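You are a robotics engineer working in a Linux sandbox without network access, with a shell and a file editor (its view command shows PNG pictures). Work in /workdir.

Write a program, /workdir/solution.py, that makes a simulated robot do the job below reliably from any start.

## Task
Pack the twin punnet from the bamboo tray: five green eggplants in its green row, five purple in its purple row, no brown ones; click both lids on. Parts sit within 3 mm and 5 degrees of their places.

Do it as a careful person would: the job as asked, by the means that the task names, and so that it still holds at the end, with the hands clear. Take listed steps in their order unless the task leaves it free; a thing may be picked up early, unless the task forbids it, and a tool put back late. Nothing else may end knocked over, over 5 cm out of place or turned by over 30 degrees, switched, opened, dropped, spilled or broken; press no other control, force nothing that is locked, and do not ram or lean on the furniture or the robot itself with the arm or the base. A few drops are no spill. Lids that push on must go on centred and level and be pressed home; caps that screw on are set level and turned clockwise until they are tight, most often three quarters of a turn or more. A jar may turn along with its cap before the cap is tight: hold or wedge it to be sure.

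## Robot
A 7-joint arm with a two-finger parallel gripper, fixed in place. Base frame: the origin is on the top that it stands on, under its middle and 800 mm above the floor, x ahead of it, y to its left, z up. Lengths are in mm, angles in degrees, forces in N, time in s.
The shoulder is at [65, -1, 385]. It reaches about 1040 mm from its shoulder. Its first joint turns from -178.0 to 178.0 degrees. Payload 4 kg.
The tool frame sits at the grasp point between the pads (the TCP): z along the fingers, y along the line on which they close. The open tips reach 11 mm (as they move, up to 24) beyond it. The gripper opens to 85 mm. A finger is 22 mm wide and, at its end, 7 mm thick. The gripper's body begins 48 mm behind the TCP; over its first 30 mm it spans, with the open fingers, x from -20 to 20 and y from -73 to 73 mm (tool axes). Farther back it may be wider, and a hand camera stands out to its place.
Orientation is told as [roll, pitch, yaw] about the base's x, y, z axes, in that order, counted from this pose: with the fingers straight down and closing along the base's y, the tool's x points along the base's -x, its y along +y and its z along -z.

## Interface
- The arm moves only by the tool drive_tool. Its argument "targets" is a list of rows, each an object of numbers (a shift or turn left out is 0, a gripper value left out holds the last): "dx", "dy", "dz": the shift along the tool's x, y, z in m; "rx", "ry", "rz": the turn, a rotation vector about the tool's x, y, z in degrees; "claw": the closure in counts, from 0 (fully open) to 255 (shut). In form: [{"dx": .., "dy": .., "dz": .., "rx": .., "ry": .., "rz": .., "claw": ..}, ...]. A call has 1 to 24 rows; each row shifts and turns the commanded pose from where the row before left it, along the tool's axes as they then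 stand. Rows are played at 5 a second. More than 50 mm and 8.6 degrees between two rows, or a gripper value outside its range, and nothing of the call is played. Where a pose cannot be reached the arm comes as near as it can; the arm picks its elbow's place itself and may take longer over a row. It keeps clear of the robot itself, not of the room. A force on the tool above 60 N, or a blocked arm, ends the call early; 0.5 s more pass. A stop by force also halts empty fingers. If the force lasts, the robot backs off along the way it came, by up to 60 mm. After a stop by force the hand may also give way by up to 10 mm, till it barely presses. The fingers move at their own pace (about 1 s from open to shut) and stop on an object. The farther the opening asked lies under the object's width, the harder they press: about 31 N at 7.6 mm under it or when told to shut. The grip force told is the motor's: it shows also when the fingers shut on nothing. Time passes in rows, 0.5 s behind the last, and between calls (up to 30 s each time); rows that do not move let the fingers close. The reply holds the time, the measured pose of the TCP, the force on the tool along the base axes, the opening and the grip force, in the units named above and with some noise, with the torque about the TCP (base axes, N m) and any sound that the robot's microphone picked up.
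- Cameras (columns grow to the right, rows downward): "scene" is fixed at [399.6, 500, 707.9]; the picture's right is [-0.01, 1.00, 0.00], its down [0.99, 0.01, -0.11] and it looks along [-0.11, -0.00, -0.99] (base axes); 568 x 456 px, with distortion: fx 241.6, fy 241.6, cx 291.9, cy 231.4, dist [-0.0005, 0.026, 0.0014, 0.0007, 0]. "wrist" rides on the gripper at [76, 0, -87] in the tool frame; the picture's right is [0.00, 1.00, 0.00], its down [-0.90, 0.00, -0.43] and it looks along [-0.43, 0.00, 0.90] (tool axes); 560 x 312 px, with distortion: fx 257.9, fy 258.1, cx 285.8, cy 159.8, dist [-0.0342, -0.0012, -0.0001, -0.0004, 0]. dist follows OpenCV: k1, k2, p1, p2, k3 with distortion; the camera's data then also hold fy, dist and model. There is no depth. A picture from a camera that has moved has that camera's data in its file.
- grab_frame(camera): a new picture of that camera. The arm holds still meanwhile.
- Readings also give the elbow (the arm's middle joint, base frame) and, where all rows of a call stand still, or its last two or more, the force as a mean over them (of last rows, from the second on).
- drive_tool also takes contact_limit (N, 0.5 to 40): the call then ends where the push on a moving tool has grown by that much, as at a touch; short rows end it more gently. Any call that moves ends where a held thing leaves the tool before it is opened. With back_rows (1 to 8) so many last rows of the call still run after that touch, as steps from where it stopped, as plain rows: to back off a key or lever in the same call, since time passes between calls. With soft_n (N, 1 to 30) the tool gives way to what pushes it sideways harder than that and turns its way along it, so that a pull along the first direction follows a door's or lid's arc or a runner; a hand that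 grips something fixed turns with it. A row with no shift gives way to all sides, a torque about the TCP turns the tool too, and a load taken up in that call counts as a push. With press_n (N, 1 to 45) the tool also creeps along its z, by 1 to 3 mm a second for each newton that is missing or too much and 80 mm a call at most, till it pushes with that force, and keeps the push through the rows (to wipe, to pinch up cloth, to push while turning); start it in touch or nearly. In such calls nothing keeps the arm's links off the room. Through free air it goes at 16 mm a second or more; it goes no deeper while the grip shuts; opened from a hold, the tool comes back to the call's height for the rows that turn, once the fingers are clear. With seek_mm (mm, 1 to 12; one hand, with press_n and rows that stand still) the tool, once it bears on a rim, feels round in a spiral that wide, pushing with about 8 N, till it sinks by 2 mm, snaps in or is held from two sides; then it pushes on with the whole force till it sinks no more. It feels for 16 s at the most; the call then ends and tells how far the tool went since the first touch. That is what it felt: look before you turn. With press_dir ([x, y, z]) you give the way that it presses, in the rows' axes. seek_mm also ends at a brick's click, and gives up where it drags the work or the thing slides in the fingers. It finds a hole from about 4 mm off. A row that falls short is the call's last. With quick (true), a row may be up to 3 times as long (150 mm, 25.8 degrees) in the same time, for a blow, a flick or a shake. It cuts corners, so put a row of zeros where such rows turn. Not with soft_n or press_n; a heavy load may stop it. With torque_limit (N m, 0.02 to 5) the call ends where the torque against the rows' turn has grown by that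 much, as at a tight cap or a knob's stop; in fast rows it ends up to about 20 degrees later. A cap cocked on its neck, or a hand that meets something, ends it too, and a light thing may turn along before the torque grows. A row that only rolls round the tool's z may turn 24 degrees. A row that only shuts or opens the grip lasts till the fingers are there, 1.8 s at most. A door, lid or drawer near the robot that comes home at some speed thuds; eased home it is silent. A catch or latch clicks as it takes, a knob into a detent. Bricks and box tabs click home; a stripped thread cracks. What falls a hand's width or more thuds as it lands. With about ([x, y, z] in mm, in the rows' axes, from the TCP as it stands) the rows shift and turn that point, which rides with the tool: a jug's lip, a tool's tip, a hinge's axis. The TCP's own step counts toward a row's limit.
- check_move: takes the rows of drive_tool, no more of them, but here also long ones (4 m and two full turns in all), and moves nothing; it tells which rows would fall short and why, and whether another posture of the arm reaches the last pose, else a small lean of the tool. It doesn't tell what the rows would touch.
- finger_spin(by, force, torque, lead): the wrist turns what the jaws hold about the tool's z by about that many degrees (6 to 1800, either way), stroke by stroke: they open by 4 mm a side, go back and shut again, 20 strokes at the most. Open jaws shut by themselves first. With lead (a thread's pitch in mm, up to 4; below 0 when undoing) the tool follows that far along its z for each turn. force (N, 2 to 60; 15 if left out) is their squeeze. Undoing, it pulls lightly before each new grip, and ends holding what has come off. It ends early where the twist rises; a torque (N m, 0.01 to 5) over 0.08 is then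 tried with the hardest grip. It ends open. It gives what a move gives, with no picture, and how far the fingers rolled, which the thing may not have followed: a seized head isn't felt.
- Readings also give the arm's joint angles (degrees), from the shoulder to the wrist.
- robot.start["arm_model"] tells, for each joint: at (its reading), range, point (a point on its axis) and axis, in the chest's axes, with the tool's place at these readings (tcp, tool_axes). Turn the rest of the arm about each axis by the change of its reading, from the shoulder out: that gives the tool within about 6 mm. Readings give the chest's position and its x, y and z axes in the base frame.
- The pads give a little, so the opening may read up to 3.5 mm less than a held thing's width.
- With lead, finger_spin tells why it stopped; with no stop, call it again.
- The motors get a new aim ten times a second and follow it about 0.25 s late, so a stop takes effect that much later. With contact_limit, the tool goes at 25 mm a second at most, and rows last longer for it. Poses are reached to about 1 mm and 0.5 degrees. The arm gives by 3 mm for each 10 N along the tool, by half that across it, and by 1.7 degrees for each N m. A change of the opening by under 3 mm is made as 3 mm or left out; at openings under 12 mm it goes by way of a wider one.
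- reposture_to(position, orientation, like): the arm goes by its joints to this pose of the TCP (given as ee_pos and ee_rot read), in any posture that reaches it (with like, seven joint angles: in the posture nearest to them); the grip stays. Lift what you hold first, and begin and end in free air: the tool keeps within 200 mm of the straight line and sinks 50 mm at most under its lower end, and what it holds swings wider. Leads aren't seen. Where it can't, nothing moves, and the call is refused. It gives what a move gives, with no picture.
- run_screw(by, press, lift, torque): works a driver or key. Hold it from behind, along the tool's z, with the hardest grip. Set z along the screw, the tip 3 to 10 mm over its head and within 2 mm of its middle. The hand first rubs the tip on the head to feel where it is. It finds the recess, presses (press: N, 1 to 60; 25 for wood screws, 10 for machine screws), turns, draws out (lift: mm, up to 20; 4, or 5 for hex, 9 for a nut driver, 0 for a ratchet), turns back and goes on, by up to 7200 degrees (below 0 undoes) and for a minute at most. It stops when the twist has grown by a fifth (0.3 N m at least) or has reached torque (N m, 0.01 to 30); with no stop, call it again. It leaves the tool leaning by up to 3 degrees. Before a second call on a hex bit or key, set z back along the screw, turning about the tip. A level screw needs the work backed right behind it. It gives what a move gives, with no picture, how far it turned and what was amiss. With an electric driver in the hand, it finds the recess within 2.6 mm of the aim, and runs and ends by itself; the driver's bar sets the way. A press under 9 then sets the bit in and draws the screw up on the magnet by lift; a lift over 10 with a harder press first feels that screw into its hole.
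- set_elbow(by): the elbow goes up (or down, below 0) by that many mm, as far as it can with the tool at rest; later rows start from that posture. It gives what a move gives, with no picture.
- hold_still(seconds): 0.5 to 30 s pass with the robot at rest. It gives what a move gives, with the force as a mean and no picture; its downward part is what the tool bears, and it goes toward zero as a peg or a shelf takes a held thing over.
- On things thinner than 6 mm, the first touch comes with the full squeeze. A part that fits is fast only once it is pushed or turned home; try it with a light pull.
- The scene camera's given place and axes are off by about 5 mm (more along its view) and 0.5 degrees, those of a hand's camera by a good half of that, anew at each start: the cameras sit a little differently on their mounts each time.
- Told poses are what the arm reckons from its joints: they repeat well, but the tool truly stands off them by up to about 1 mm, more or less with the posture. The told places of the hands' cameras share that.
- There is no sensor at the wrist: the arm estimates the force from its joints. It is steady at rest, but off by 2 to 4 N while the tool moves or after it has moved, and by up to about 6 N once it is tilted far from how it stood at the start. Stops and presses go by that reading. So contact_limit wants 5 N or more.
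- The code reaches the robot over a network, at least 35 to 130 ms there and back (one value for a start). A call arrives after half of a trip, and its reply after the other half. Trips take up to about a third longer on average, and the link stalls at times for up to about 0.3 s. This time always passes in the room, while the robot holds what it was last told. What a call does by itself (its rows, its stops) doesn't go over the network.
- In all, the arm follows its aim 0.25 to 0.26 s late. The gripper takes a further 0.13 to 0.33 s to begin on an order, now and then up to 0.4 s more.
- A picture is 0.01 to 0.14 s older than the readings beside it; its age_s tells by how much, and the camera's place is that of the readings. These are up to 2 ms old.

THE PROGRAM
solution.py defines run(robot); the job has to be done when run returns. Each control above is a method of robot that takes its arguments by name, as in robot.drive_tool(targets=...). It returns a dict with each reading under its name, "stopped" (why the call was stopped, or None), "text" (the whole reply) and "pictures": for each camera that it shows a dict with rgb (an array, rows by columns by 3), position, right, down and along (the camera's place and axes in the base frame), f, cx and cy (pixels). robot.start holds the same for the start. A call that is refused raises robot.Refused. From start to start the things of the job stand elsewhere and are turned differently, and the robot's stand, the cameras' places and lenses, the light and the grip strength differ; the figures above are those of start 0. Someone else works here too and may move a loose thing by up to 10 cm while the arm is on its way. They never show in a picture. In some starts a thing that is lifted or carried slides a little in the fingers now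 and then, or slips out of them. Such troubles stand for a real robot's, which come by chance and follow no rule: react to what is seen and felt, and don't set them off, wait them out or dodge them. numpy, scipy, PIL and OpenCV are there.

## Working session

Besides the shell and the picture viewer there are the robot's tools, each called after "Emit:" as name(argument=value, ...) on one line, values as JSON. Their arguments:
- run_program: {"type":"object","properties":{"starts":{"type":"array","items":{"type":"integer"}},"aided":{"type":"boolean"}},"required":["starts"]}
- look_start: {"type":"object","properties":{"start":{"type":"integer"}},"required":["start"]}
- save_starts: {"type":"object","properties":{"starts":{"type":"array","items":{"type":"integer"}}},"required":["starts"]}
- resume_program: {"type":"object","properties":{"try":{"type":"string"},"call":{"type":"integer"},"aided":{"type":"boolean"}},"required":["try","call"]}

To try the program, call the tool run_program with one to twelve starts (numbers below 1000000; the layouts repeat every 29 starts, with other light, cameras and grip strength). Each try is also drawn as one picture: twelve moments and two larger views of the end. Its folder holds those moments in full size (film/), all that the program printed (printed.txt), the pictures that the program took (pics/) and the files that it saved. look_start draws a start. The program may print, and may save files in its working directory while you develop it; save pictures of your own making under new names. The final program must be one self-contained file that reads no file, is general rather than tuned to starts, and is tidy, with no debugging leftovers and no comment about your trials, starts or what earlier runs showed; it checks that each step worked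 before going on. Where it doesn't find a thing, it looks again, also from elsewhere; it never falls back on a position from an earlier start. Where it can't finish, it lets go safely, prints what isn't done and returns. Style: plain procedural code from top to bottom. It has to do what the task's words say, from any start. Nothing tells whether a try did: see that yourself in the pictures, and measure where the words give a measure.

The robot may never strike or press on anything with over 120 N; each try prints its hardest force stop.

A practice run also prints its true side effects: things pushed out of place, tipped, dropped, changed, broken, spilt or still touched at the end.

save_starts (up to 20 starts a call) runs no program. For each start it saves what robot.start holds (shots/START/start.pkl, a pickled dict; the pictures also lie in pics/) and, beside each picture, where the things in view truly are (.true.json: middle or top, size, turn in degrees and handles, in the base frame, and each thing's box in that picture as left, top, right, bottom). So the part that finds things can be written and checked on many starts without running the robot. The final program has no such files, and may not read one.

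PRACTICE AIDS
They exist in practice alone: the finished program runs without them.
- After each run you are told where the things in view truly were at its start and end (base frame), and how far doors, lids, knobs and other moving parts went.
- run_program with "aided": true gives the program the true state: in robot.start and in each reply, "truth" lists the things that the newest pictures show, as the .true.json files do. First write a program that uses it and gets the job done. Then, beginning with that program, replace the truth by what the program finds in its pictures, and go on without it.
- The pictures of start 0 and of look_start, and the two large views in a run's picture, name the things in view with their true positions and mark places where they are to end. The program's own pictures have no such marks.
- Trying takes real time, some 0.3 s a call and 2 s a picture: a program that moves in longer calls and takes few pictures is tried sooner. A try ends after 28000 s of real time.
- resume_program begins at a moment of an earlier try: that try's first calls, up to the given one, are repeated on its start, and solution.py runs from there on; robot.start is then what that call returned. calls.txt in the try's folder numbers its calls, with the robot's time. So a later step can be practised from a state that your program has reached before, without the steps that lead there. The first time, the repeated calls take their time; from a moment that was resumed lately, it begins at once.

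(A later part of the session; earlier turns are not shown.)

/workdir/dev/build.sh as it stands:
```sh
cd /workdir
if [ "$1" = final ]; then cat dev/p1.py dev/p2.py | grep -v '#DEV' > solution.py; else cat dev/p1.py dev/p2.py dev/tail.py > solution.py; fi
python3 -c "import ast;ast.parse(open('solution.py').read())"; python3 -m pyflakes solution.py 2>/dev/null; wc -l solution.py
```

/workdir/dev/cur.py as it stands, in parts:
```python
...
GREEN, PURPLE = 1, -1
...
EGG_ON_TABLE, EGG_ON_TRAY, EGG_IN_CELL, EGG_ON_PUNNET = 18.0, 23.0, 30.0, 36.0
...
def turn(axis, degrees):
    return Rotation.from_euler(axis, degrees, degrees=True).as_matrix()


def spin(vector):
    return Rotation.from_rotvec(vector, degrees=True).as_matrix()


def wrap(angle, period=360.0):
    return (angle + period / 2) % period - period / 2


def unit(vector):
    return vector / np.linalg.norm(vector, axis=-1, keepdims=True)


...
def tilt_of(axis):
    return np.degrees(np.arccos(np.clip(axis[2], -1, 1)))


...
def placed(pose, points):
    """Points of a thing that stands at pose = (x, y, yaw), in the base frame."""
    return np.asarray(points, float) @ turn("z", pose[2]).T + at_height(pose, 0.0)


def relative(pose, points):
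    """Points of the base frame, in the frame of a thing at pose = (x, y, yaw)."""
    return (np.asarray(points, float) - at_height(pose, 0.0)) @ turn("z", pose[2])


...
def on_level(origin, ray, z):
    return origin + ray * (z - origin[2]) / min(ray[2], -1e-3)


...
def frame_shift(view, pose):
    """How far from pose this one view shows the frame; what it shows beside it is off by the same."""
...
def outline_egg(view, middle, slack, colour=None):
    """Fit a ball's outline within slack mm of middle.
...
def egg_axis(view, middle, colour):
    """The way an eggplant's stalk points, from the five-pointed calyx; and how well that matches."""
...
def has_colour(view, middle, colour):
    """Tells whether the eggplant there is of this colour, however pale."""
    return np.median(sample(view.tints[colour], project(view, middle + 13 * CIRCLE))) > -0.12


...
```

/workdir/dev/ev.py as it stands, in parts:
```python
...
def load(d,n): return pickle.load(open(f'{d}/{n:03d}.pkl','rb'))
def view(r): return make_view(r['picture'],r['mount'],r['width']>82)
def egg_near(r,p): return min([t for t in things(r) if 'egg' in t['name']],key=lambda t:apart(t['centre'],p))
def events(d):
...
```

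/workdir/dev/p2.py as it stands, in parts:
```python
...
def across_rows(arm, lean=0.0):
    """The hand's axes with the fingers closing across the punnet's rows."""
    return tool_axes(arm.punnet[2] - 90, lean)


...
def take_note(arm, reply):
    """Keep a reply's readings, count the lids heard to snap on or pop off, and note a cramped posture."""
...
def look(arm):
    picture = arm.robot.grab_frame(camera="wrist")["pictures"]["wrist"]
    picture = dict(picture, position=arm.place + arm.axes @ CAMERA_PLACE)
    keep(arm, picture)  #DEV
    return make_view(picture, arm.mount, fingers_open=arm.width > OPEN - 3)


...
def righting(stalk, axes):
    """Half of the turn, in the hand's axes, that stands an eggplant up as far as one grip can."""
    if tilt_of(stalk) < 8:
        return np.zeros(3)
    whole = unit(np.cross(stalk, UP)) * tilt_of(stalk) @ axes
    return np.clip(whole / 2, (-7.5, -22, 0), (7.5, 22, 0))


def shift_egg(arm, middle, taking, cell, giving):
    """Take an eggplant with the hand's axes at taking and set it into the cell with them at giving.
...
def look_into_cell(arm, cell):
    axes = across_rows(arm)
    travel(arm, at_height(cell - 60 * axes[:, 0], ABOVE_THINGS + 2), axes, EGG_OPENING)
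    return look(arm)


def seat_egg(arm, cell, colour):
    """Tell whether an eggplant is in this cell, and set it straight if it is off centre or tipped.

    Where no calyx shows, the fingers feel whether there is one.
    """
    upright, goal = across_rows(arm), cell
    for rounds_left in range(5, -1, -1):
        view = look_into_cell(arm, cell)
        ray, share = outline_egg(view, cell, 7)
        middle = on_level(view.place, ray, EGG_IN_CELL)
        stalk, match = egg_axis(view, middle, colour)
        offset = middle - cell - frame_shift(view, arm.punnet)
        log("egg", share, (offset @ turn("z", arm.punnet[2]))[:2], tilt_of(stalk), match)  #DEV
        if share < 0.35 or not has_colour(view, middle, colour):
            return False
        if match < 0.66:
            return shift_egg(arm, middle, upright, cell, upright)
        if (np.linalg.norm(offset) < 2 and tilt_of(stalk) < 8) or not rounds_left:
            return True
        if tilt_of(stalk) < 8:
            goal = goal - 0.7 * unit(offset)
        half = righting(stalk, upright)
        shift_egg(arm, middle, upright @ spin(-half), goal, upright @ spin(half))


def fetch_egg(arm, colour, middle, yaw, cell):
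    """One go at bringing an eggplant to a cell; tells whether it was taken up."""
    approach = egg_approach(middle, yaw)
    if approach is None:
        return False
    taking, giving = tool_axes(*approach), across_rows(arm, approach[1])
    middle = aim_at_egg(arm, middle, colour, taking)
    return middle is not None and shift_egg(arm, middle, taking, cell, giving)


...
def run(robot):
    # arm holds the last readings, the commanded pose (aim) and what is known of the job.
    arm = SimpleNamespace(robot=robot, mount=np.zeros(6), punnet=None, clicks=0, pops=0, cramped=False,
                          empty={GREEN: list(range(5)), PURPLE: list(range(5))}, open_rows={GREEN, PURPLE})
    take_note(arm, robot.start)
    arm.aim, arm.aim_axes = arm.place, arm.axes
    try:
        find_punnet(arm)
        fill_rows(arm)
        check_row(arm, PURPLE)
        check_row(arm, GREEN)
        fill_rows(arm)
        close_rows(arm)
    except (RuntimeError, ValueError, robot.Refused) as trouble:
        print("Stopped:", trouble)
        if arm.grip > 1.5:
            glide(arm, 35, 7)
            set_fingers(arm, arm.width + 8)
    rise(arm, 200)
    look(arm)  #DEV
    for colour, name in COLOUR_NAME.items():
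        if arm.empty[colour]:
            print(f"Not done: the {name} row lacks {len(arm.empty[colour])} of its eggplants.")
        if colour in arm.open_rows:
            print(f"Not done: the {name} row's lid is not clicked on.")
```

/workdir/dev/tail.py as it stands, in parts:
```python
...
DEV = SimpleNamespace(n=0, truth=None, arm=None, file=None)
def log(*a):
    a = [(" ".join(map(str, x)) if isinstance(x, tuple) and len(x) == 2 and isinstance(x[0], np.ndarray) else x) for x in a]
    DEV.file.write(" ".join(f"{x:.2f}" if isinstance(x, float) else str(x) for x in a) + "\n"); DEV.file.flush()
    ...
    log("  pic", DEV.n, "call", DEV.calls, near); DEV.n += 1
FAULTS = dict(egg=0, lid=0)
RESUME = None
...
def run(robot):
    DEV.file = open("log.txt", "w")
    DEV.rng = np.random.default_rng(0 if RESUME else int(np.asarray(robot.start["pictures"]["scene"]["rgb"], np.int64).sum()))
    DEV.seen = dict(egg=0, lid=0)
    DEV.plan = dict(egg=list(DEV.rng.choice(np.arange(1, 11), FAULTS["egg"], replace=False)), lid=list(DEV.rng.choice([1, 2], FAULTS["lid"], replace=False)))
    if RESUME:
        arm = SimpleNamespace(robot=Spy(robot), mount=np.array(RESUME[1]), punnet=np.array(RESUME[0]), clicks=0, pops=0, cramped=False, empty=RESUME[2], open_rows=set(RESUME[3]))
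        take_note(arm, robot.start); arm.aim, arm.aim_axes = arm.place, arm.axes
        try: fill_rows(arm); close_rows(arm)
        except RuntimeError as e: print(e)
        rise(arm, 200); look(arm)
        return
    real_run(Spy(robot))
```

Emit:
run_program(starts=[171,200,229,199,228,194], aided=true)

```text
start 171: the program ran to its end; ended at 400 s after 326 calls; force stops 0; side effects: none; picture: runs/034_start171/film.png
truly, at the start (base frame, mm): trimmed eggplant middle [491.0, 603.0, 24.0], turned 2.0 degrees; trimmed eggplant middle [445.0, 572.0, 24.0], turned 142.0 degrees; trimmed eggplant middle [400.0, 537.0, 24.0], turned -33.0 degrees; trimmed eggplant middle [481.0, 524.0, 24.0], turned 36.0 degrees; trimmed eggplant middle [433.0, 491.0, 24.0], turned 28.0 degrees; trimmed eggplant middle [564.0, 507.0, 24.0], turned -113.0 degrees; trimmed eggplant middle [515.0, 475.0, 24.0], turned -60.0 degrees; trimmed eggplant middle [466.0, 438.0, 24.0], turned 114.0 degrees; trimmed eggplant middle [547.0, 428.0, 24.0], turned -173.0 degrees; trimmed eggplant middle [501.0, 395.0, 24.0], turned -147.0 degrees; punnet lid middle [297.0, 223.0, 21.0], turned -125.0 degrees; punnet lid middle [130.0, 216.0, 21.0], turned 36.0 degrees; twin punnet middle [344.0, 368.0, 18.0], turned -135.0 degrees; bamboo tray middle [497.0, 498.0, 8.0], turned -144.0 degrees; spoiled eggplant middle [529.0, 557.0, 24.0], turned 135.0 degrees; spoiled eggplant middle [595.0, 460.0, 24.0], turned 164.0 degrees
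truly, at the end (base frame, mm): trimmed eggplant middle [308.0, 449.0, 31.0], turned 82.0 degrees; trimmed eggplant middle [292.0, 376.0, 31.0], turned 141.0 degrees; trimmed eggplant middle [396.0, 359.0, 31.0], turned -33.0 degrees; trimmed eggplant middle [323.0, 346.0, 31.0], turned 37.0 degrees; trimmed eggplant middle [426.0, 330.0, 31.0], turned 28.0 degrees; trimmed eggplant middle [261.0, 406.0, 31.0], turned -112.0 degrees; trimmed eggplant middle [336.0, 420.0, 31.0], turned -61.0 degrees; trimmed eggplant middle [353.0, 316.0, 31.0], turned 114.0 degrees; trimmed eggplant middle [367.0, 390.0, 31.0], turned -173.0 degrees; trimmed eggplant middle [382.0, 286.0, 31.0], turned -147.0 degrees; punnet lid middle [366.0, 390.0, 39.0], turned -135.0 degrees; punnet lid middle [322.0, 346.0, 39.0], turned 45.0 degrees; twin punnet middle [344.0, 368.0, 18.0], turned -135.0 degrees; bamboo tray middle [497.0, 498.0, 8.0], turned -144.0 degrees; spoiled eggplant middle [529.0, 557.0, 24.0], turned 135.0 degrees; spoiled eggplant middle [595.0, 460.0, 24.0], turned 164.0 degrees

start 200: the program ran to its end; ended at 382 s after 324 calls; force stops 0; side effects: none; picture: runs/034_start200/film.png
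truly, at the start (base frame, mm): trimmed eggplant middle [491.0, 603.0, 24.0], turned 2.0 degrees; trimmed eggplant middle [445.0, 572.0, 24.0], turned 142.0 degrees; trimmed eggplant middle [400.0, 537.0, 24.0], turned -33.0 degrees; trimmed eggplant middle [481.0, 524.0, 24.0], turned 36.0 degrees; trimmed eggplant middle [433.0, 491.0, 24.0], turned 28.0 degrees; trimmed eggplant middle [564.0, 507.0, 24.0], turned -113.0 degrees; trimmed eggplant middle [515.0, 475.0, 24.0], turned -60.0 degrees; trimmed eggplant middle [466.0, 438.0, 24.0], turned 114.0 degrees; trimmed eggplant middle [547.0, 428.0, 24.0], turned -173.0 degrees; trimmed eggplant middle [501.0, 395.0, 24.0], turned -147.0 degrees; punnet lid middle [297.0, 223.0, 21.0], turned -125.0 degrees; punnet lid middle [130.0, 216.0, 21.0], turned 36.0 degrees; scale bowl middle [622.0, -99.0, 212.0], turned -135.0 degrees; scale needle middle [573.0, -50.0, 94.0], turned to -0.0 degrees (shut -60.0, open 410.0); zero screw middle [565.0, -157.0, 110.0], turned to 0.0 degrees (shut -150.0, open 150.0); dial scale middle [622.0, -99.0, 83.0], turned -135.0 degrees
truly, at the end (base frame, mm): trimmed eggplant middle [306.0, 451.0, 31.0], turned 83.0 degrees; trimmed eggplant middle [292.0, 376.0, 31.0], turned 141.0 degrees; trimmed eggplant middle [396.0, 359.0, 31.0], turned -33.0 degrees; trimmed eggplant middle [322.0, 346.0, 31.0], turned 36.0 degrees; trimmed eggplant middle [427.0, 330.0, 31.0], turned 28.0 degrees; trimmed eggplant middle [262.0, 406.0, 31.0], turned -113.0 degrees; trimmed eggplant middle [337.0, 419.0, 31.0], turned -60.0 degrees; trimmed eggplant middle [353.0, 316.0, 31.0], turned 114.0 degrees; trimmed eggplant middle [366.0, 390.0, 31.0], turned -173.0 degrees; trimmed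 eggplant middle [383.0, 287.0, 31.0], turned -147.0 degrees; punnet lid middle [366.0, 390.0, 39.0], turned -135.0 degrees; punnet lid middle [322.0, 347.0, 39.0], turned 45.0 degrees; twin punnet middle [344.0, 368.0, 18.0], turned -135.0 degrees; bamboo tray middle [497.0, 498.0, 8.0], turned -144.0 degrees; spoiled eggplant middle [529.0, 557.0, 24.0], turned 135.0 degrees; spoiled eggplant middle [595.0, 460.0, 24.0], turned 164.0 degrees
truly, parts that move: scale needle turns from -60 (shut) to 410 (open) degrees: -0 at the start, -0 to -0 on the way, -0 at the end; zero screw turns from -150 (shut) to 150 (open) degrees: 0 at the start, 0 to 0 on the way, 0 at the end

start 229: the program ran to its end; ended at 384 s after 325 calls; force stops 0; side effects: none; picture: runs/034_start229/film.png
truly, at the start (base frame, mm): trimmed eggplant middle [491.0, 603.0, 24.0], turned 2.0 degrees; trimmed eggplant middle [445.0, 572.0, 24.0], turned 142.0 degrees; trimmed eggplant middle [400.0, 537.0, 24.0], turned -33.0 degrees; trimmed eggplant middle [481.0, 524.0, 24.0], turned 36.0 degrees; trimmed eggplant middle [433.0, 491.0, 24.0], turned 28.0 degrees; trimmed eggplant middle [564.0, 507.0, 24.0], turned -113.0 degrees; trimmed eggplant middle [515.0, 475.0, 24.0], turned -60.0 degrees; trimmed eggplant middle [466.0, 438.0, 24.0], turned 114.0 degrees; trimmed eggplant middle [547.0, 428.0, 24.0], turned -173.0 degrees; trimmed eggplant middle [501.0, 395.0, 24.0], turned -147.0 degrees; punnet lid middle [297.0, 223.0, 21.0], turned -125.0 degrees; punnet lid middle [130.0, 216.0, 21.0], turned 36.0 degrees; twin punnet middle [344.0, 368.0, 18.0], turned -135.0 degrees; bamboo tray middle [497.0, 498.0, 8.0], turned -144.0 degrees; spoiled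 eggplant middle [529.0, 557.0, 24.0], turned 135.0 degrees; spoiled eggplant middle [595.0, 460.0, 24.0], turned 164.0 degrees
truly, at the end (base frame, mm): trimmed eggplant middle [307.0, 451.0, 31.0], turned 83.0 degrees; trimmed eggplant middle [293.0, 376.0, 31.0], turned 141.0 degrees; trimmed eggplant middle [396.0, 361.0, 31.0], turned -33.0 degrees; trimmed eggplant middle [323.0, 347.0, 31.0], turned 37.0 degrees; trimmed eggplant middle [426.0, 330.0, 31.0], turned 28.0 degrees; trimmed eggplant middle [261.0, 407.0, 31.0], turned -112.0 degrees; trimmed eggplant middle [336.0, 422.0, 31.0], turned -60.0 degrees; trimmed eggplant middle [353.0, 316.0, 31.0], turned 114.0 degrees; trimmed eggplant middle [366.0, 392.0, 31.0], turned -172.0 degrees; trimmed eggplant middle [381.0, 287.0, 31.0], turned -147.0 degrees; punnet lid middle [366.0, 390.0, 39.0], turned -135.0 degrees; punnet lid middle [322.0, 347.0, 39.0], turned 45.0 degrees; twin punnet middle [344.0, 368.0, 18.0], turned -135.0 degrees; bamboo tray middle [497.0, 498.0, 8.0], turned -144.0 degrees; spoiled eggplant middle [529.0, 557.0, 24.0], turned 135.0 degrees; spoiled eggplant middle [595.0, 460.0, 24.0], turned 164.0 degrees

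start 199: the program ran to its end; ended at 385 s after 328 calls; force stops 0; side effects: none; picture: runs/034_start199/film.png
truly, at the start (base frame, mm): trimmed eggplant middle [509.0, 579.0, 24.0], turned 10.0 degrees; trimmed eggplant middle [469.0, 541.0, 24.0], turned 150.0 degrees; trimmed eggplant middle [429.0, 501.0, 24.0], turned -25.0 degrees; trimmed eggplant middle [510.0, 499.0, 24.0], turned 44.0 degrees; trimmed eggplant middle [468.0, 459.0, 24.0], turned 36.0 degrees; trimmed eggplant middle [596.0, 493.0, 24.0], turned -105.0 degrees; trimmed eggplant middle [552.0, 456.0, 24.0], turned -52.0 degrees; trimmed eggplant middle [508.0, 412.0, 24.0], turned 122.0 degrees; trimmed eggplant middle [589.0, 413.0, 24.0], turned -165.0 degrees; trimmed eggplant middle [548.0, 374.0, 24.0], turned -139.0 degrees; punnet lid middle [282.0, 254.0, 21.0], turned -133.0 degrees; punnet lid middle [197.0, 159.0, 21.0], turned -109.0 degrees; twin punnet middle [379.0, 332.0, 18.0], turned -135.0 degrees
truly, at the end (base frame, mm): trimmed eggplant middle [342.0, 415.0, 31.0], turned 93.0 degrees; trimmed eggplant middle [358.0, 311.0, 31.0], turned 150.0 degrees; trimmed eggplant middle [431.0, 324.0, 31.0], turned -25.0 degrees; trimmed eggplant middle [328.0, 341.0, 31.0], turned 44.0 degrees; trimmed eggplant middle [462.0, 295.0, 31.0], turned 36.0 degrees; trimmed eggplant middle [298.0, 372.0, 31.0], turned -18.0 degrees; trimmed eggplant middle [372.0, 385.0, 31.0], turned -52.0 degrees; trimmed eggplant middle [418.0, 252.0, 31.0], turned 122.0 degrees; trimmed eggplant middle [402.0, 355.0, 31.0], turned -165.0 degrees; trimmed eggplant middle [387.0, 280.0, 31.0], turned -139.0 degrees; punnet lid middle [401.0, 355.0, 39.0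], turned -135.0 degrees; punnet lid middle [357.0, 311.0, 39.0], turned -135.0 degrees; twin punnet middle [379.0, 333.0, 18.0], turned -135.0 degrees; bamboo tray middle [530.0, 476.0, 8.0], turned -136.0 degrees; spoiled eggplant middle [553.0, 538.0, 24.0], turned 143.0 degrees; spoiled eggplant middle [632.0, 452.0, 24.0], turned 172.0 degrees
truly, parts that move: scale needle turns from -60 (shut) to 410 (open) degrees: -0 at the start, -0 to -0 on the way, -0 at the end

start 228: the program ran to its end; ended at 399 s after 325 calls; force stops 0; side effects: none; picture: runs/034_start228/film.png
truly, at the start (base frame, mm): trimmed eggplant middle [509.0, 579.0, 24.0], turned 10.0 degrees; trimmed eggplant middle [469.0, 541.0, 24.0], turned 150.0 degrees; trimmed eggplant middle [429.0, 501.0, 24.0], turned -25.0 degrees; trimmed eggplant middle [510.0, 499.0, 24.0], turned 44.0 degrees; trimmed eggplant middle [468.0, 459.0, 24.0], turned 36.0 degrees; trimmed eggplant middle [596.0, 493.0, 24.0], turned -105.0 degrees; trimmed eggplant middle [552.0, 456.0, 24.0], turned -52.0 degrees; trimmed eggplant middle [508.0, 412.0, 24.0], turned 122.0 degrees; trimmed eggplant middle [589.0, 413.0, 24.0], turned -165.0 degrees; trimmed eggplant middle [548.0, 374.0, 24.0], turned -139.0 degrees; punnet lid middle [282.0, 254.0, 21.0], turned -133.0 degrees; punnet lid middle [197.0, 159.0, 21.0], turned -109.0 degrees; twin punnet middle [379.0, 332.0, 18.0], turned -135.0 degrees
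truly, at the end (base frame, mm): trimmed eggplant middle [341.0, 415.0, 31.0], turned 93.0 degrees; trimmed eggplant middle [327.0, 341.0, 31.0], turned 150.0 degrees; trimmed eggplant middle [430.0, 325.0, 31.0], turned -25.0 degrees; trimmed eggplant middle [357.0, 311.0, 31.0], turned 44.0 degrees; trimmed eggplant middle [462.0, 295.0, 31.0], turned 37.0 degrees; trimmed eggplant middle [298.0, 372.0, 31.0], turned -14.0 degrees; trimmed eggplant middle [371.0, 384.0, 31.0], turned -54.0 degrees; trimmed eggplant middle [416.0, 251.0, 31.0], turned 121.0 degrees; trimmed eggplant middle [401.0, 356.0, 31.0], turned -165.0 degrees; trimmed eggplant middle [386.0, 281.0, 31.0], turned -140.0 degrees; punnet lid middle [401.0, 355.0, 39.0], turned -135.0 degrees; punnet lid middle [357.0, 311.0, 39.0], turned -135.0 degrees; twin punnet middle [379.0, 333.0, 18.0], turned -135.0 degrees; bamboo tray middle [530.0, 476.0, 8.0], turned -136.0 degrees; spoiled eggplant middle [553.0, 538.0, 24.0], turned 143.0 degrees; spoiled eggplant middle [632.0, 452.0, 24.0], turned 172.0 degrees
truly, parts that move: scale needle turns from -60 (shut) to 410 (open) degrees: -0 at the start, -0 to -0 on the way, -0 at the end

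start 194: the program ran to its end; ended at 536 s after 455 calls; force stops 0; side effects: none; picture: runs/034_start194/film.png
truly, at the start (base frame, mm): trimmed eggplant middle [524.0, 550.0, 24.0], turned 14.0 degrees; trimmed eggplant middle [486.0, 510.0, 24.0], turned 154.0 degrees; trimmed eggplant middle [449.0, 467.0, 24.0], turned -21.0 degrees; trimmed eggplant middle [530.0, 471.0, 24.0], turned 48.0 degrees; trimmed eggplant middle [491.0, 429.0, 24.0], turned 40.0 degrees; trimmed eggplant middle [616.0, 472.0, 24.0], turned -101.0 degrees; trimmed eggplant middle [575.0, 431.0, 24.0], turned -48.0 degrees; trimmed eggplant middle [535.0, 384.0, 24.0], turned 126.0 degrees; trimmed eggplant middle [615.0, 392.0, 24.0], turned -161.0 degrees; trimmed eggplant middle [577.0, 349.0, 24.0], turned -135.0 degrees; punnet lid middle [269.0, 257.0, 21.0], turned 45.0 degrees; punnet lid middle [217.0, 135.0, 21.0], turned -140.0 degrees; twin punnet middle [379.0, 332.0, 18.0], turned -135.0 degrees
truly, at the end (base frame, mm): trimmed eggplant middle [342.0, 414.0, 31.0], turned 99.0 degrees; trimmed eggplant middle [358.0, 312.0, 31.0], turned 151.0 degrees; trimmed eggplant middle [461.0, 294.0, 31.0], turned -21.0 degrees; trimmed eggplant middle [328.0, 341.0, 31.0], turned 48.0 degrees; trimmed eggplant middle [433.0, 325.0, 31.0], turned 40.0 degrees; trimmed eggplant middle [298.0, 371.0, 31.0], turned -6.0 degrees; trimmed eggplant middle [402.0, 355.0, 31.0], turned -48.0 degrees; trimmed eggplant middle [417.0, 250.0, 31.0], turned 126.0 degrees; trimmed eggplant middle [372.0, 386.0, 31.0], turned -161.0 degrees; trimmed eggplant middle [387.0, 281.0, 31.0], turned -135.0 degrees; punnet lid middle [401.0, 355.0, 39.0],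 turned 45.0 degrees; punnet lid middle [357.0, 311.0, 39.0], turned -135.0 degrees; twin punnet middle [379.0, 333.0, 18.0], turned -135.0 degrees; bamboo tray middle [552.0, 449.0, 8.0], turned -132.0 degrees; spoiled eggplant middle [570.0, 513.0, 24.0], turned 147.0 degrees; spoiled eggplant middle [655.0, 433.0, 24.0], turned 176.0 degrees
```

```bash
cd /workdir && python3 dev/sum.py 034; for s in 171 200 229; do grep "== lid\|^lid gripped\|^lid seen\|^stickers" runs/034_start$s/log.txt | cut -c1-150 | tail -7; done; echo; grep "^egg\|== egg\|^row\|!!" runs/034_start194/log.txt | cut -c1-100
```

```text
171 eggs 10 grips 10 !! 0 lids U (-90,0,96) U held 5 ['snap', 'snap'] left 0  L0/39/0 L0/39/0 E10 2.4 t3 
194 eggs 10 grips 19 !! 1 lids U (-90,30,0) U held 4 ['snap', 'snap'] left 1  L0/39/0 L0/39/0 E10 2.0 t3 
199 eggs 10 grips 10 !! 0 lids U (-90,15,0) U held 6 ['snap', 'snap'] left 0  L0/39/0 L0/39/0 E10 1.3 t3 
200 eggs 10 grips 10 !! 0 lids U (-90,0,96) U held 4 ['snap', 'snap'] left 0  L0/39/0 L1/39/0 E10 1.5 t3 
228 eggs 10 grips 10 !! 0 lids U (-90,15,0) U held 5 ['snap', 'snap'] left 0  L0/39/0 L0/39/0 E10 1.3 t3 
229 eggs 10 grips 10 !! 0 lids U (-90,0,96) U held 4 ['snap', 'snap'] left 0  L0/39/0 L1/39/0 E10 2.1 t3 
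== lid -1 [129.4 215.4  41. ] (-90, 0, 96)
lid seen [ 1.2 -0.2  0. ] [ 0.   0.  -0.3]
lid gripped [ 74.2 293.2  51.2] [47.9, 47.9, 47.9] 3.70
stickers [[-107.0, -30.0, 39.0]]
== lid -1 [289.3 270.2  41. ] (-90, 0, 0)
lid seen [ 0.2 -0.3  0. ] [ 0.   0.  -0.1]
lid gripped [289.3 269.6  51.5] [48.4, 48.4, 48.4] 3.80
== lid -1 [128.8 215.6  41. ] (-90, 0, 96)
lid seen [ 1.3 -0.3  0. ] [ 0.   0.  -0.5]
lid gripped [ 73.3 292.3  50.5] [48.4, 48.4, 48.4] 3.50
stickers [[-104.0, -29.0, 38.0]]
== lid -1 [289.6 273.3  41. ] (-90, 0, 0)
lid seen [ 0.2 -0.   0. ] [ 0.   0.  -0.1]
lid gripped [289.5 272.8  50.8] [48.4, 48.4, 48.4] 3.50
== lid -1 [129.2 215.5  41. ] (-90, 0, 96)
lid seen [ 1.1 -0.1  0. ] [ 0.   0.  -0.3]
lid gripped [ 73.9 292.9  51.1] [48.3, 48.3, 48.3] 3.10
stickers [[-107.0, -29.0, 40.0]]
== lid -1 [289.3 271.8  41. ] (-90, 0, 0)
lid seen [0.9 0.2 0. ] [ 0.  0. -0.]
lid gripped [290.  271.4  51.6] [47.7, 48.1, 48.1] 4.10

== egg 1 [448.3 467.3  23. ] to [460.7 294.4  30. ]
egg 0.93 [-0.5 -0.4] 3.21 0.91
== egg -1 [533.7 384.2  23. ] to [416.8 250.6  30. ]
egg 0.81 [-0.4 -0.8] 5.01 0.91
== egg 1 [490.7 428.8  23. ] to [430.6 324.5  30. ]
egg 0.93 [ 0.3 -0.9] 4.51 0.95
== egg -1 [577.1 348.9  23. ] to [386.8 280.7  30. ]
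egg 0.69 [-0.3 -0.6] 3.38 0.94
== egg -1 [485.3 510.1  23. ] to [356.7 310.7  30. ]
!! egg lost
egg 0.72 [-4.8 -5.2] 37.30 0.74
egg 0.62 [ 2.2 -3.5] 59.93 0.74
egg 0.69 [-2.3 -2.2] 48.21 0.92
egg 0.61 [-4.8 -3.9] 45.40 0.92
egg 0.71 [-0.8 -4.3] 41.07 0.94
egg 0.56 [2.5 0.3] 13.39 0.96
== egg -1 [530.  471.8  23. ] to [326.7 340.8  30. ]
egg 0.72 [ 0.2 -0.9] 6.29 0.94
== egg 1 [574.5 431.1  23. ] to [400.6 354.5  30. ]
egg 0.97 [ 0.6 -0.2] 3.54 0.82
== egg 1 [614.7 391.7  23. ] to [370.5 384.6  30. ]
egg 0.96 [0.5 0.5] 2.52 0.84
== egg 1 [523.  550.8  23. ] to [340.5 414.7  30. ]
egg 0.96 [-0.2 -0.4] 3.60 0.88
== egg -1 [616.1 472.1  23. ] to [296.6 370.8  30. ]
egg 0.79 [-0.1 -0.6] 3.60 0.95
egg 0.88 [-1.2 -0.5] 4.00 0.91
egg 0.71 [-0.9 -0.1] 2.86 0.95
egg 0.60 [2.5 0.4] 13.14 0.96
egg 0.51 [-3.1  2.3] 16.65 0.96
egg 0.64 [ 5.2 -0.5] 19.55 0.95
egg 0.57 [-3.3 -0.7] 4.05 0.93
egg 0.75 [ 1.5 -0.3] 3.95 0.96
egg 0.72 [ 0.9 -0.6] 5.50 0.93
egg 0.82 [ 0.6 -0.7] 3.33 0.95
row -1 []
egg 0.90 [-0.7 -0.5] 2.45 0.89
egg 0.90 [ 1.1 -1. ] 4.77 0.94
egg 0.93 [ 1.2 -0.5] 3.52 0.82
egg 0.88 [1.1 0.4] 2.81 0.84
egg 0.99 [ 0.1 -0.5] 3.32 0.88
row 1 []
```

```bash
cd /workdir/dev && cat > seq.py <<'EOF'
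from ev import *
d=sys.argv[1];lo,hi=int(sys.argv[2]),int(sys.argv[3])
for tag,n,l in events(d):
    if not lo<=n<=hi: continue
    r=load(d,n);p,R=r['ee'];P=r['punnet'];L=turn('z',P[2])
    q=p+60*R[:,0] if tag=='check' else p+21*R[:,2]
    t=egg_near(r,q);rel=relative(P,t['centre'])
    extra=''
    if tag=='check':
        v=view(r);cell=placed(P,(np.sign(rel[0])*31,round(rel[1]/42.5)*42.5,30))
        ray,share=outline_egg(v,cell,7);m=on_level(v.place,ray,30);st,match=egg_axis(v,m,int(np.sign(rel[0])))
        extra=f"meas {((m-cell)@L)[:2]} stalk {np.degrees(np.arcsin((st@L)[:2]))} {tilt_of(st):.0f}"
    else: extra=f"in hand {(t['centre']-p)@R} w {r['width']} fingers {np.degrees(np.arcsin((-R[:,2]@L)[:2]))} z {p[2]}"
    print(n,tag,'true',np.array([rel[0]-np.sign(rel[0])*31,wrap(rel[1],42.5),rel[2]]),t['tilt'],t['yaw'],extra)
print(t)
EOF
python3 seq.py ../runs/034_start194 29 52; python3 seq.py ../runs/034_start194 73 92;  grep -n -B3 -A12 "egg lost" ../runs/034_start194/log.txt | cut -c1-210
```

```text
31 grip true [170.3   7.1  24. ] 4 154.0 in hand [-0.2 -0.1 20.2] w 32.9 fingers [-0.   0.1] z 44.2
32 check true [-6.7 -5.7 29. ] 82 149.0 meas [-4.8 -5. ] stalk [-37.2  -2.4] 37
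33 grip true [-5.3 -5.7 29. ] 82 150.0 in hand [-1.5 -0.1 23.9] w 36.0 fingers [-7.3 -1.4] z 52.8
34 held true [-1.  0. 39.] 67 151.0 in hand [-1.1 -0.4 23.7] w 36.0 fingers [7.5 1.5] z 62.4
35 check true [ 0.4 -4.2 30. ] 65 149.0 meas [ 2.2 -3.3] stalk [-50.7 -22.7] 60
36 grip true [ 1.1 -4.9 30. ] 60 152.0 in hand [-8.7 -2.  23.8] w 31.8 fingers [ -7.5 -13.5] z 55.2
37 held true [-0.3 -0.7 41. ] 37 150.0 in hand [-8.5 -1.7 23.6] w 31.8 fingers [ 7.4 13.2] z 61.6
38 check true [-3.9 -2.8 31. ] 49 149.0 meas [-2.8 -2. ] stalk [-47.1  -8. ] 48
39 grip true [-4.6 -2.1 31. ] 49 149.0 in hand [-2.1 -2.  21.8] w 31.8 fingers [-7.2 -4.4] z 53.0
40 held true [-1.  0. 41.] 34 151.0 in hand [-2.7 -1.8 22.2] w 31.8 fingers [7.6 4.3] z 62.5
41 check true [-6.  -3.5 31. ] 49 149.0 meas [-5.  -3.5] stalk [-44.5  -7.2] 45
42 grip true [-6.7 -4.2 31. ] 49 149.0 in hand [-3.4 -1.7 22.1] w 31.8 fingers [-7.6 -4.1] z 53.3
43 held true [-1.7 -0.7 41. ] 32 151.0 in hand [-3.3 -2.2 22.4] w 31.8 fingers [7.8 4. ] z 62.6
44 check true [-1.7 -4.9 31. ] 37 151.0 meas [-1.2 -3.9] stalk [-37.9 -13.6] 41
45 grip true [-1.7 -4.9 31. ] 38 150.0 in hand [-4.9 -1.  22.5] w 32.9 fingers [-7.7 -7.1] z 53.9
46 held true [-0.3 -0.7 41. ] 20 150.0 in hand [-5.  -0.7 22.7] w 32.9 fingers [7.5 7.3] z 62.6
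47 check true [ 2.5  0.7 31. ] 12 151.0 meas [2.  0.5] stalk [-12.    5.8] 13
50 grip true [173.9  -9.1  24. ] 3 48.0 in hand [-1.  -0.6 20.1] w 33.6 fingers [-0.1 -0. ] z 44.1
51 held true [ 0.4 -1.5 42. ] 3 48.0 in hand [-1.1  0.3 19.4] w 33.6 fingers [-0.1 -0. ] z 61.4
52 check true [ 0.4 -0.1 31. ] 3 48.0 meas [ 0.  -0.6] stalk [3.3 5.3] 6
{'name': 'trimmed eggplant', 'centre': [327.0, 341.0, 31.0], 'size': [35.0, 34.0, 39.0], 'yaw': 48.0, 'tilt': 3, 'foot_top_z': [11.0, 52.0]}
73 check true [-0.3 -0.6 31. ] 3 126.0 meas [-1.  -0.3] stalk [-0.9  3.9] 4
74 check true [-1.   0.1 31. ] 3 -135.0 meas [-1.2  0.1] stalk [-2.5  1.4] 3
75 check true [ 2.5  0.7 31. ] 12 151.0 meas [2.4 0.8] stalk [-12.2   4.8] 13
76 grip true [ 1.8  0.  31. ] 11 151.0 in hand [ 0.4  0.1 21. ] w 32.9 fingers [-5.8  2.4] z 51.9
77 held true [-1.  0. 41.] 2 151.0 in hand [ 1.3 -0.3 20.4] w 32.9 fingers [ 6.1 -2.3] z 61.2
78 check true [-4.6  2.1 31. ] 10 152.0 meas [-3.2  2.6] stalk [-16.6   1.7] 17
79 grip true [-2.4  1.4 31. ] 3 153.0 in hand [-0.7  0.5 21.7] w 32.5 fingers [-7.3  0.9] z 52.4
80 held true [ 1.1 -2.1 40. ] 12 153.0 in hand [-1.5  0.4 21.8] w 32.5 fingers [ 7.3 -1.1] z 61.7
81 check true [ 5.3 -0.7 31. ] 25 151.0 meas [4.7 0. ] stalk [19.5  0.6] 20
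82 grip true [ 5.3 -0.7 31. ] 25 151.0 in hand [-0.5  0.9 21.8] w 33.2 fingers [7.4 0.3] z 52.7
83 held true [ 0.4 -1.4 42. ] 10 152.0 in hand [-1.2  0.9 21.8] w 33.2 fingers [-7.4 -0.2] z 63.5
84 check true [-3.1 -0.7 31. ] 3 151.0 meas [-3.4 -0.5] stalk [-3.   2.7] 4
85 grip true [-3.1 -0.7 31. ] 3 151.0 in hand [ 0.2 -0.4 19.8] w 32.9 fingers [-0.2  0. ] z 50.8
86 held true [ 1.8  0.  41. ] 3 151.0 in hand [ 0.1  0.1 19.6] w 32.9 fingers [-0.2  0. ] z 60.6
87 check true [ 1.8  0.  31. ] 3 151.0 meas [ 1.3 -0.3] stalk [-1.9  3.4] 4
88 check true [ 1.1 -0.8 31. ] 3 48.0 meas [ 0.7 -0.3] stalk [3.1 4.5] 5
89 check true [ 0.4 -1.6 31. ] 3 -6.0 meas [ 0.7 -0.8] stalk [ 3.3 -0.3] 3
90 check true [-0.8 -1.2 31. ] 3 -21.0 meas [-0.8 -0.4] stalk [ 2.4 -0.1] 2
91 check true [ 0.6 -1.3 31. ] 3 40.0 meas [ 1.3 -1. ] stalk [4.2 2.2] 5
92 check true [ 1.3 -0.7 31. ] 3 -48.0 meas [ 1.1 -0.1] stalk [ 3.3 -1.3] 4
{'name': 'trimmed eggplant', 'centre': [402.0, 355.0, 31.0], 'size': [35.0, 34.0, 39.0], 'yaw': -48.0, 'tilt': 3, 'foot_top_z': [11.0, 52.0]}
129-  move [485.1 510.4 100. ] [0.6 0.3 0.6] [ 0.  0. -0.] 32.90 [-1.2 -2.3 -0.2] None J [ 36  72 -41  50  42  70  66]
130-  move [357.5 310.6 100. ] [-0.3 -0.2  0.2] [-0.1 -0.1 -0. ] 28.00 [-0.4 -1.8 -0.3] stopped in row 11: the held thing left the tool; the commanded pose is now the measured one J [ 20  51 -39 109  52  39  43
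131-  move [357.5 310.6 100. ] [-0.2 -0.2  0.2] [ 0.  0. -0.] 28.00 [-0.5 -1.8 -0.3] None J [ 20  52 -40 109  52  39  43]
132:!! egg lost
133-  move [399.1 268.3 102. ] [ 0.1 -0.7 -0.4] [ 0.  0. -0.] 45.80 [-0.6 -0.3  0.6] None J [ 12  52 -40 108  52  40  51]
134-  pic 32 call 114 [('ant', [387.0, 281.0, 31.0], -135.0, 3)]
135-egg 0.72 [-4.8 -5.2] 37.30 0.74
136-  move [354.8 301.9  82.5] [0.4 0.1 0.2] [0.1 0.1 0.2] 45.80 [-1.1 -1.9 -0.4] None J [ 25  48 -27 118  64  20  31]
137-  sink 52.51 [354.2 301.7  51.7] 45.80 [ 0.6 -0.1  0.2] 0 
138-gripped [356.9 303.8  30. ] [354.3 301.6  52.8] 36.00 19.90
139-  pic 33 call 118 [('ant', [357.0, 303.0, 29.0], 150.0, 82)]
140-  move [354.8 301.9  62.5] [-0.5 -0.1  0.1] [0.2 0.1 0.2] 36.00 [-1.5 -1.6 -0.6] None J [ 29  50 -22 119  68  16  27]
141-  move [357.6 313.5  62.9] [-0.3  0.2 -0.5] [-0.  -0.2 -0. ] 36.00 [-1.5 -1.1 -0.3] None J [ 24  59 -38 100  47  47  48]
142-held
143-  pic 34 call 121 [('ant', [356.0, 310.0, 39.0], 151.0, 67)]
144-  sink 49.86 [357.5 313.2  53.8] 36.00 [ 0.2 -0.8 -0.5] 0 stopped in row 5: the force on the tool changed by as much a
```

```bash
cd /workdir && python3 - <<'EOF'
s=open('dev/p2.py').read()
old=s[s.index('def seat_egg'):s.index('def fetch_egg')]
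print(old)
new='''def seat_egg(arm, cell, colour):
    """Tell whether an eggplant is in this cell, and set it straight if it is off centre or tipped.

    It may still be rocking, so every correction goes by a second look.
    Where no calyx shows, the fingers feel whether there is one.
    """
    upright, goal = across_rows(arm), cell
    arm.askew.discard(tuple(cell))
    for looks in range(1, 18):
        view = look_into_cell(arm, cell)
        ray, share = outline_egg(view, cell, 7)
        middle = on_level(view.place, ray, EGG_IN_CELL)
        stalk, match = egg_axis(view, middle, colour)
        offset = middle - cell - frame_shift(view, arm.punnet)
        log("egg", share, (offset @ turn("z", arm.punnet[2]))[:2], tilt_of(stalk), match)  #DEV
        if share < 0.35 or not has_colour(view, middle, colour):
            return False
        if match < 0.66:
            return shift_egg(arm, middle, upright, cell, upright)
        if np.linalg.norm(offset) < 2 and tilt_of(stalk) < 8:
            return True
        if looks % 2:
            take_note(arm, arm.robot.hold_still(seconds=2))
            continue
        if tilt_of(stalk) < 8:
            goal = goal - 0.7 * unit(offset)
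        half = righting(stalk, upright)
        shift_egg(arm, middle, upright @ spin(-half), goal, upright @ spin(half))
    arm.askew.add(tuple(cell))
    return True


'''
s=s.replace(old,new)
s=s.replace('''                          empty={GREEN: list(range(5)), PURPLE: list(range(5))}, open_rows={GREEN, PURPLE})''','''                          empty={GREEN: list(range(5)), PURPLE: list(range(5))}, askew=set(),
                          open_rows={GREEN, PURPLE})''')
s=s.replace('''            print(f"Not done: the {name} row's lid is not clicked on.")
''','''            print(f"Not done: the {name} row's lid is not clicked on.")
    if arm.askew:
        print(f"Not done: {len(arm.askew)} of the eggplants could not be set straight in their cells.")
''')
open('dev/p2.py','w').write(s)
t=open('dev/tail.py').read()
t=t.replace("cramped=False, empty","cramped=False, askew=set(), empty").replace("FAULTS = dict(egg=0, lid=0)","FAULTS = dict(egg=3, lid=0)")
open('dev/tail.py','w').write(t)
EOF
sh dev/build.sh; tail -42 dev/p2.py
```

```text
def seat_egg(arm, cell, colour):
    """Tell whether an eggplant is in this cell, and set it straight if it is off centre or tipped.

    Where no calyx shows, the fingers feel whether there is one.
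    """
    upright, goal = across_rows(arm), cell
    for rounds_left in range(5, -1, -1):
        view = look_into_cell(arm, cell)
        ray, share = outline_egg(view, cell, 7)
        middle = on_level(view.place, ray, EGG_IN_CELL)
        stalk, match = egg_axis(view, middle, colour)
        offset = middle - cell - frame_shift(view, arm.punnet)
        log("egg", share, (offset @ turn("z", arm.punnet[2]))[:2], tilt_of(stalk), match)  #DEV
        if share < 0.35 or not has_colour(view, middle, colour):
            return False
        if match < 0.66:
            return shift_egg(arm, middle, upright, cell, upright)
        if (np.linalg.norm(offset) < 2 and tilt_of(stalk) < 8) or not rounds_left:
            return True
        if tilt_of(stalk) < 8:
            goal = goal - 0.7 * unit(offset)
        half = righting(stalk, upright)
        shift_egg(arm, middle, upright @ spin(-half), goal, upright @ spin(half))



1203 solution.py

def close_rows(arm):
    """Close one row after the other; if a lid is heard to pop off meanwhile, see to the other row again."""
    for colour in (GREEN, PURPLE, GREEN, PURPLE):
        if colour in arm.open_rows:
            pops = arm.pops
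            close_row(arm, colour)
            arm.open_rows.remove(colour)
            if arm.pops > pops:
                arm.open_rows.add(-colour)


# ---------------------------------------------------------------- the job

def run(robot):
    # arm holds the last readings, the commanded pose (aim) and what is known of the job.
    arm = SimpleNamespace(robot=robot, mount=np.zeros(6), punnet=None, clicks=0, pops=0, cramped=False,
                          empty={GREEN: list(range(5)), PURPLE: list(range(5))}, askew=set(),
                          open_rows={GREEN, PURPLE})
    take_note(arm, robot.start)
    arm.aim, arm.aim_axes = arm.place, arm.axes
    try:
        find_punnet(arm)
        fill_rows(arm)
        check_row(arm, PURPLE)
        check_row(arm, GREEN)
        fill_rows(arm)
        close_rows(arm)
    except (RuntimeError, ValueError, robot.Refused) as trouble:
        print("Stopped:", trouble)
        if arm.grip > 1.5:
            glide(arm, 35, 7)
            set_fingers(arm, arm.width + 8)
    rise(arm, 200)
    look(arm)  #DEV
    for colour, name in COLOUR_NAME.items():
        if arm.empty[colour]:
            print(f"Not done: the {name} row lacks {len(arm.empty[colour])} of its eggplants.")
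        if colour in arm.open_rows:
            print(f"Not done: the {name} row's lid is not clicked on.")
    if arm.askew:
        print(f"Not done: {len(arm.askew)} of the eggplants could not be set straight in their cells.")
```

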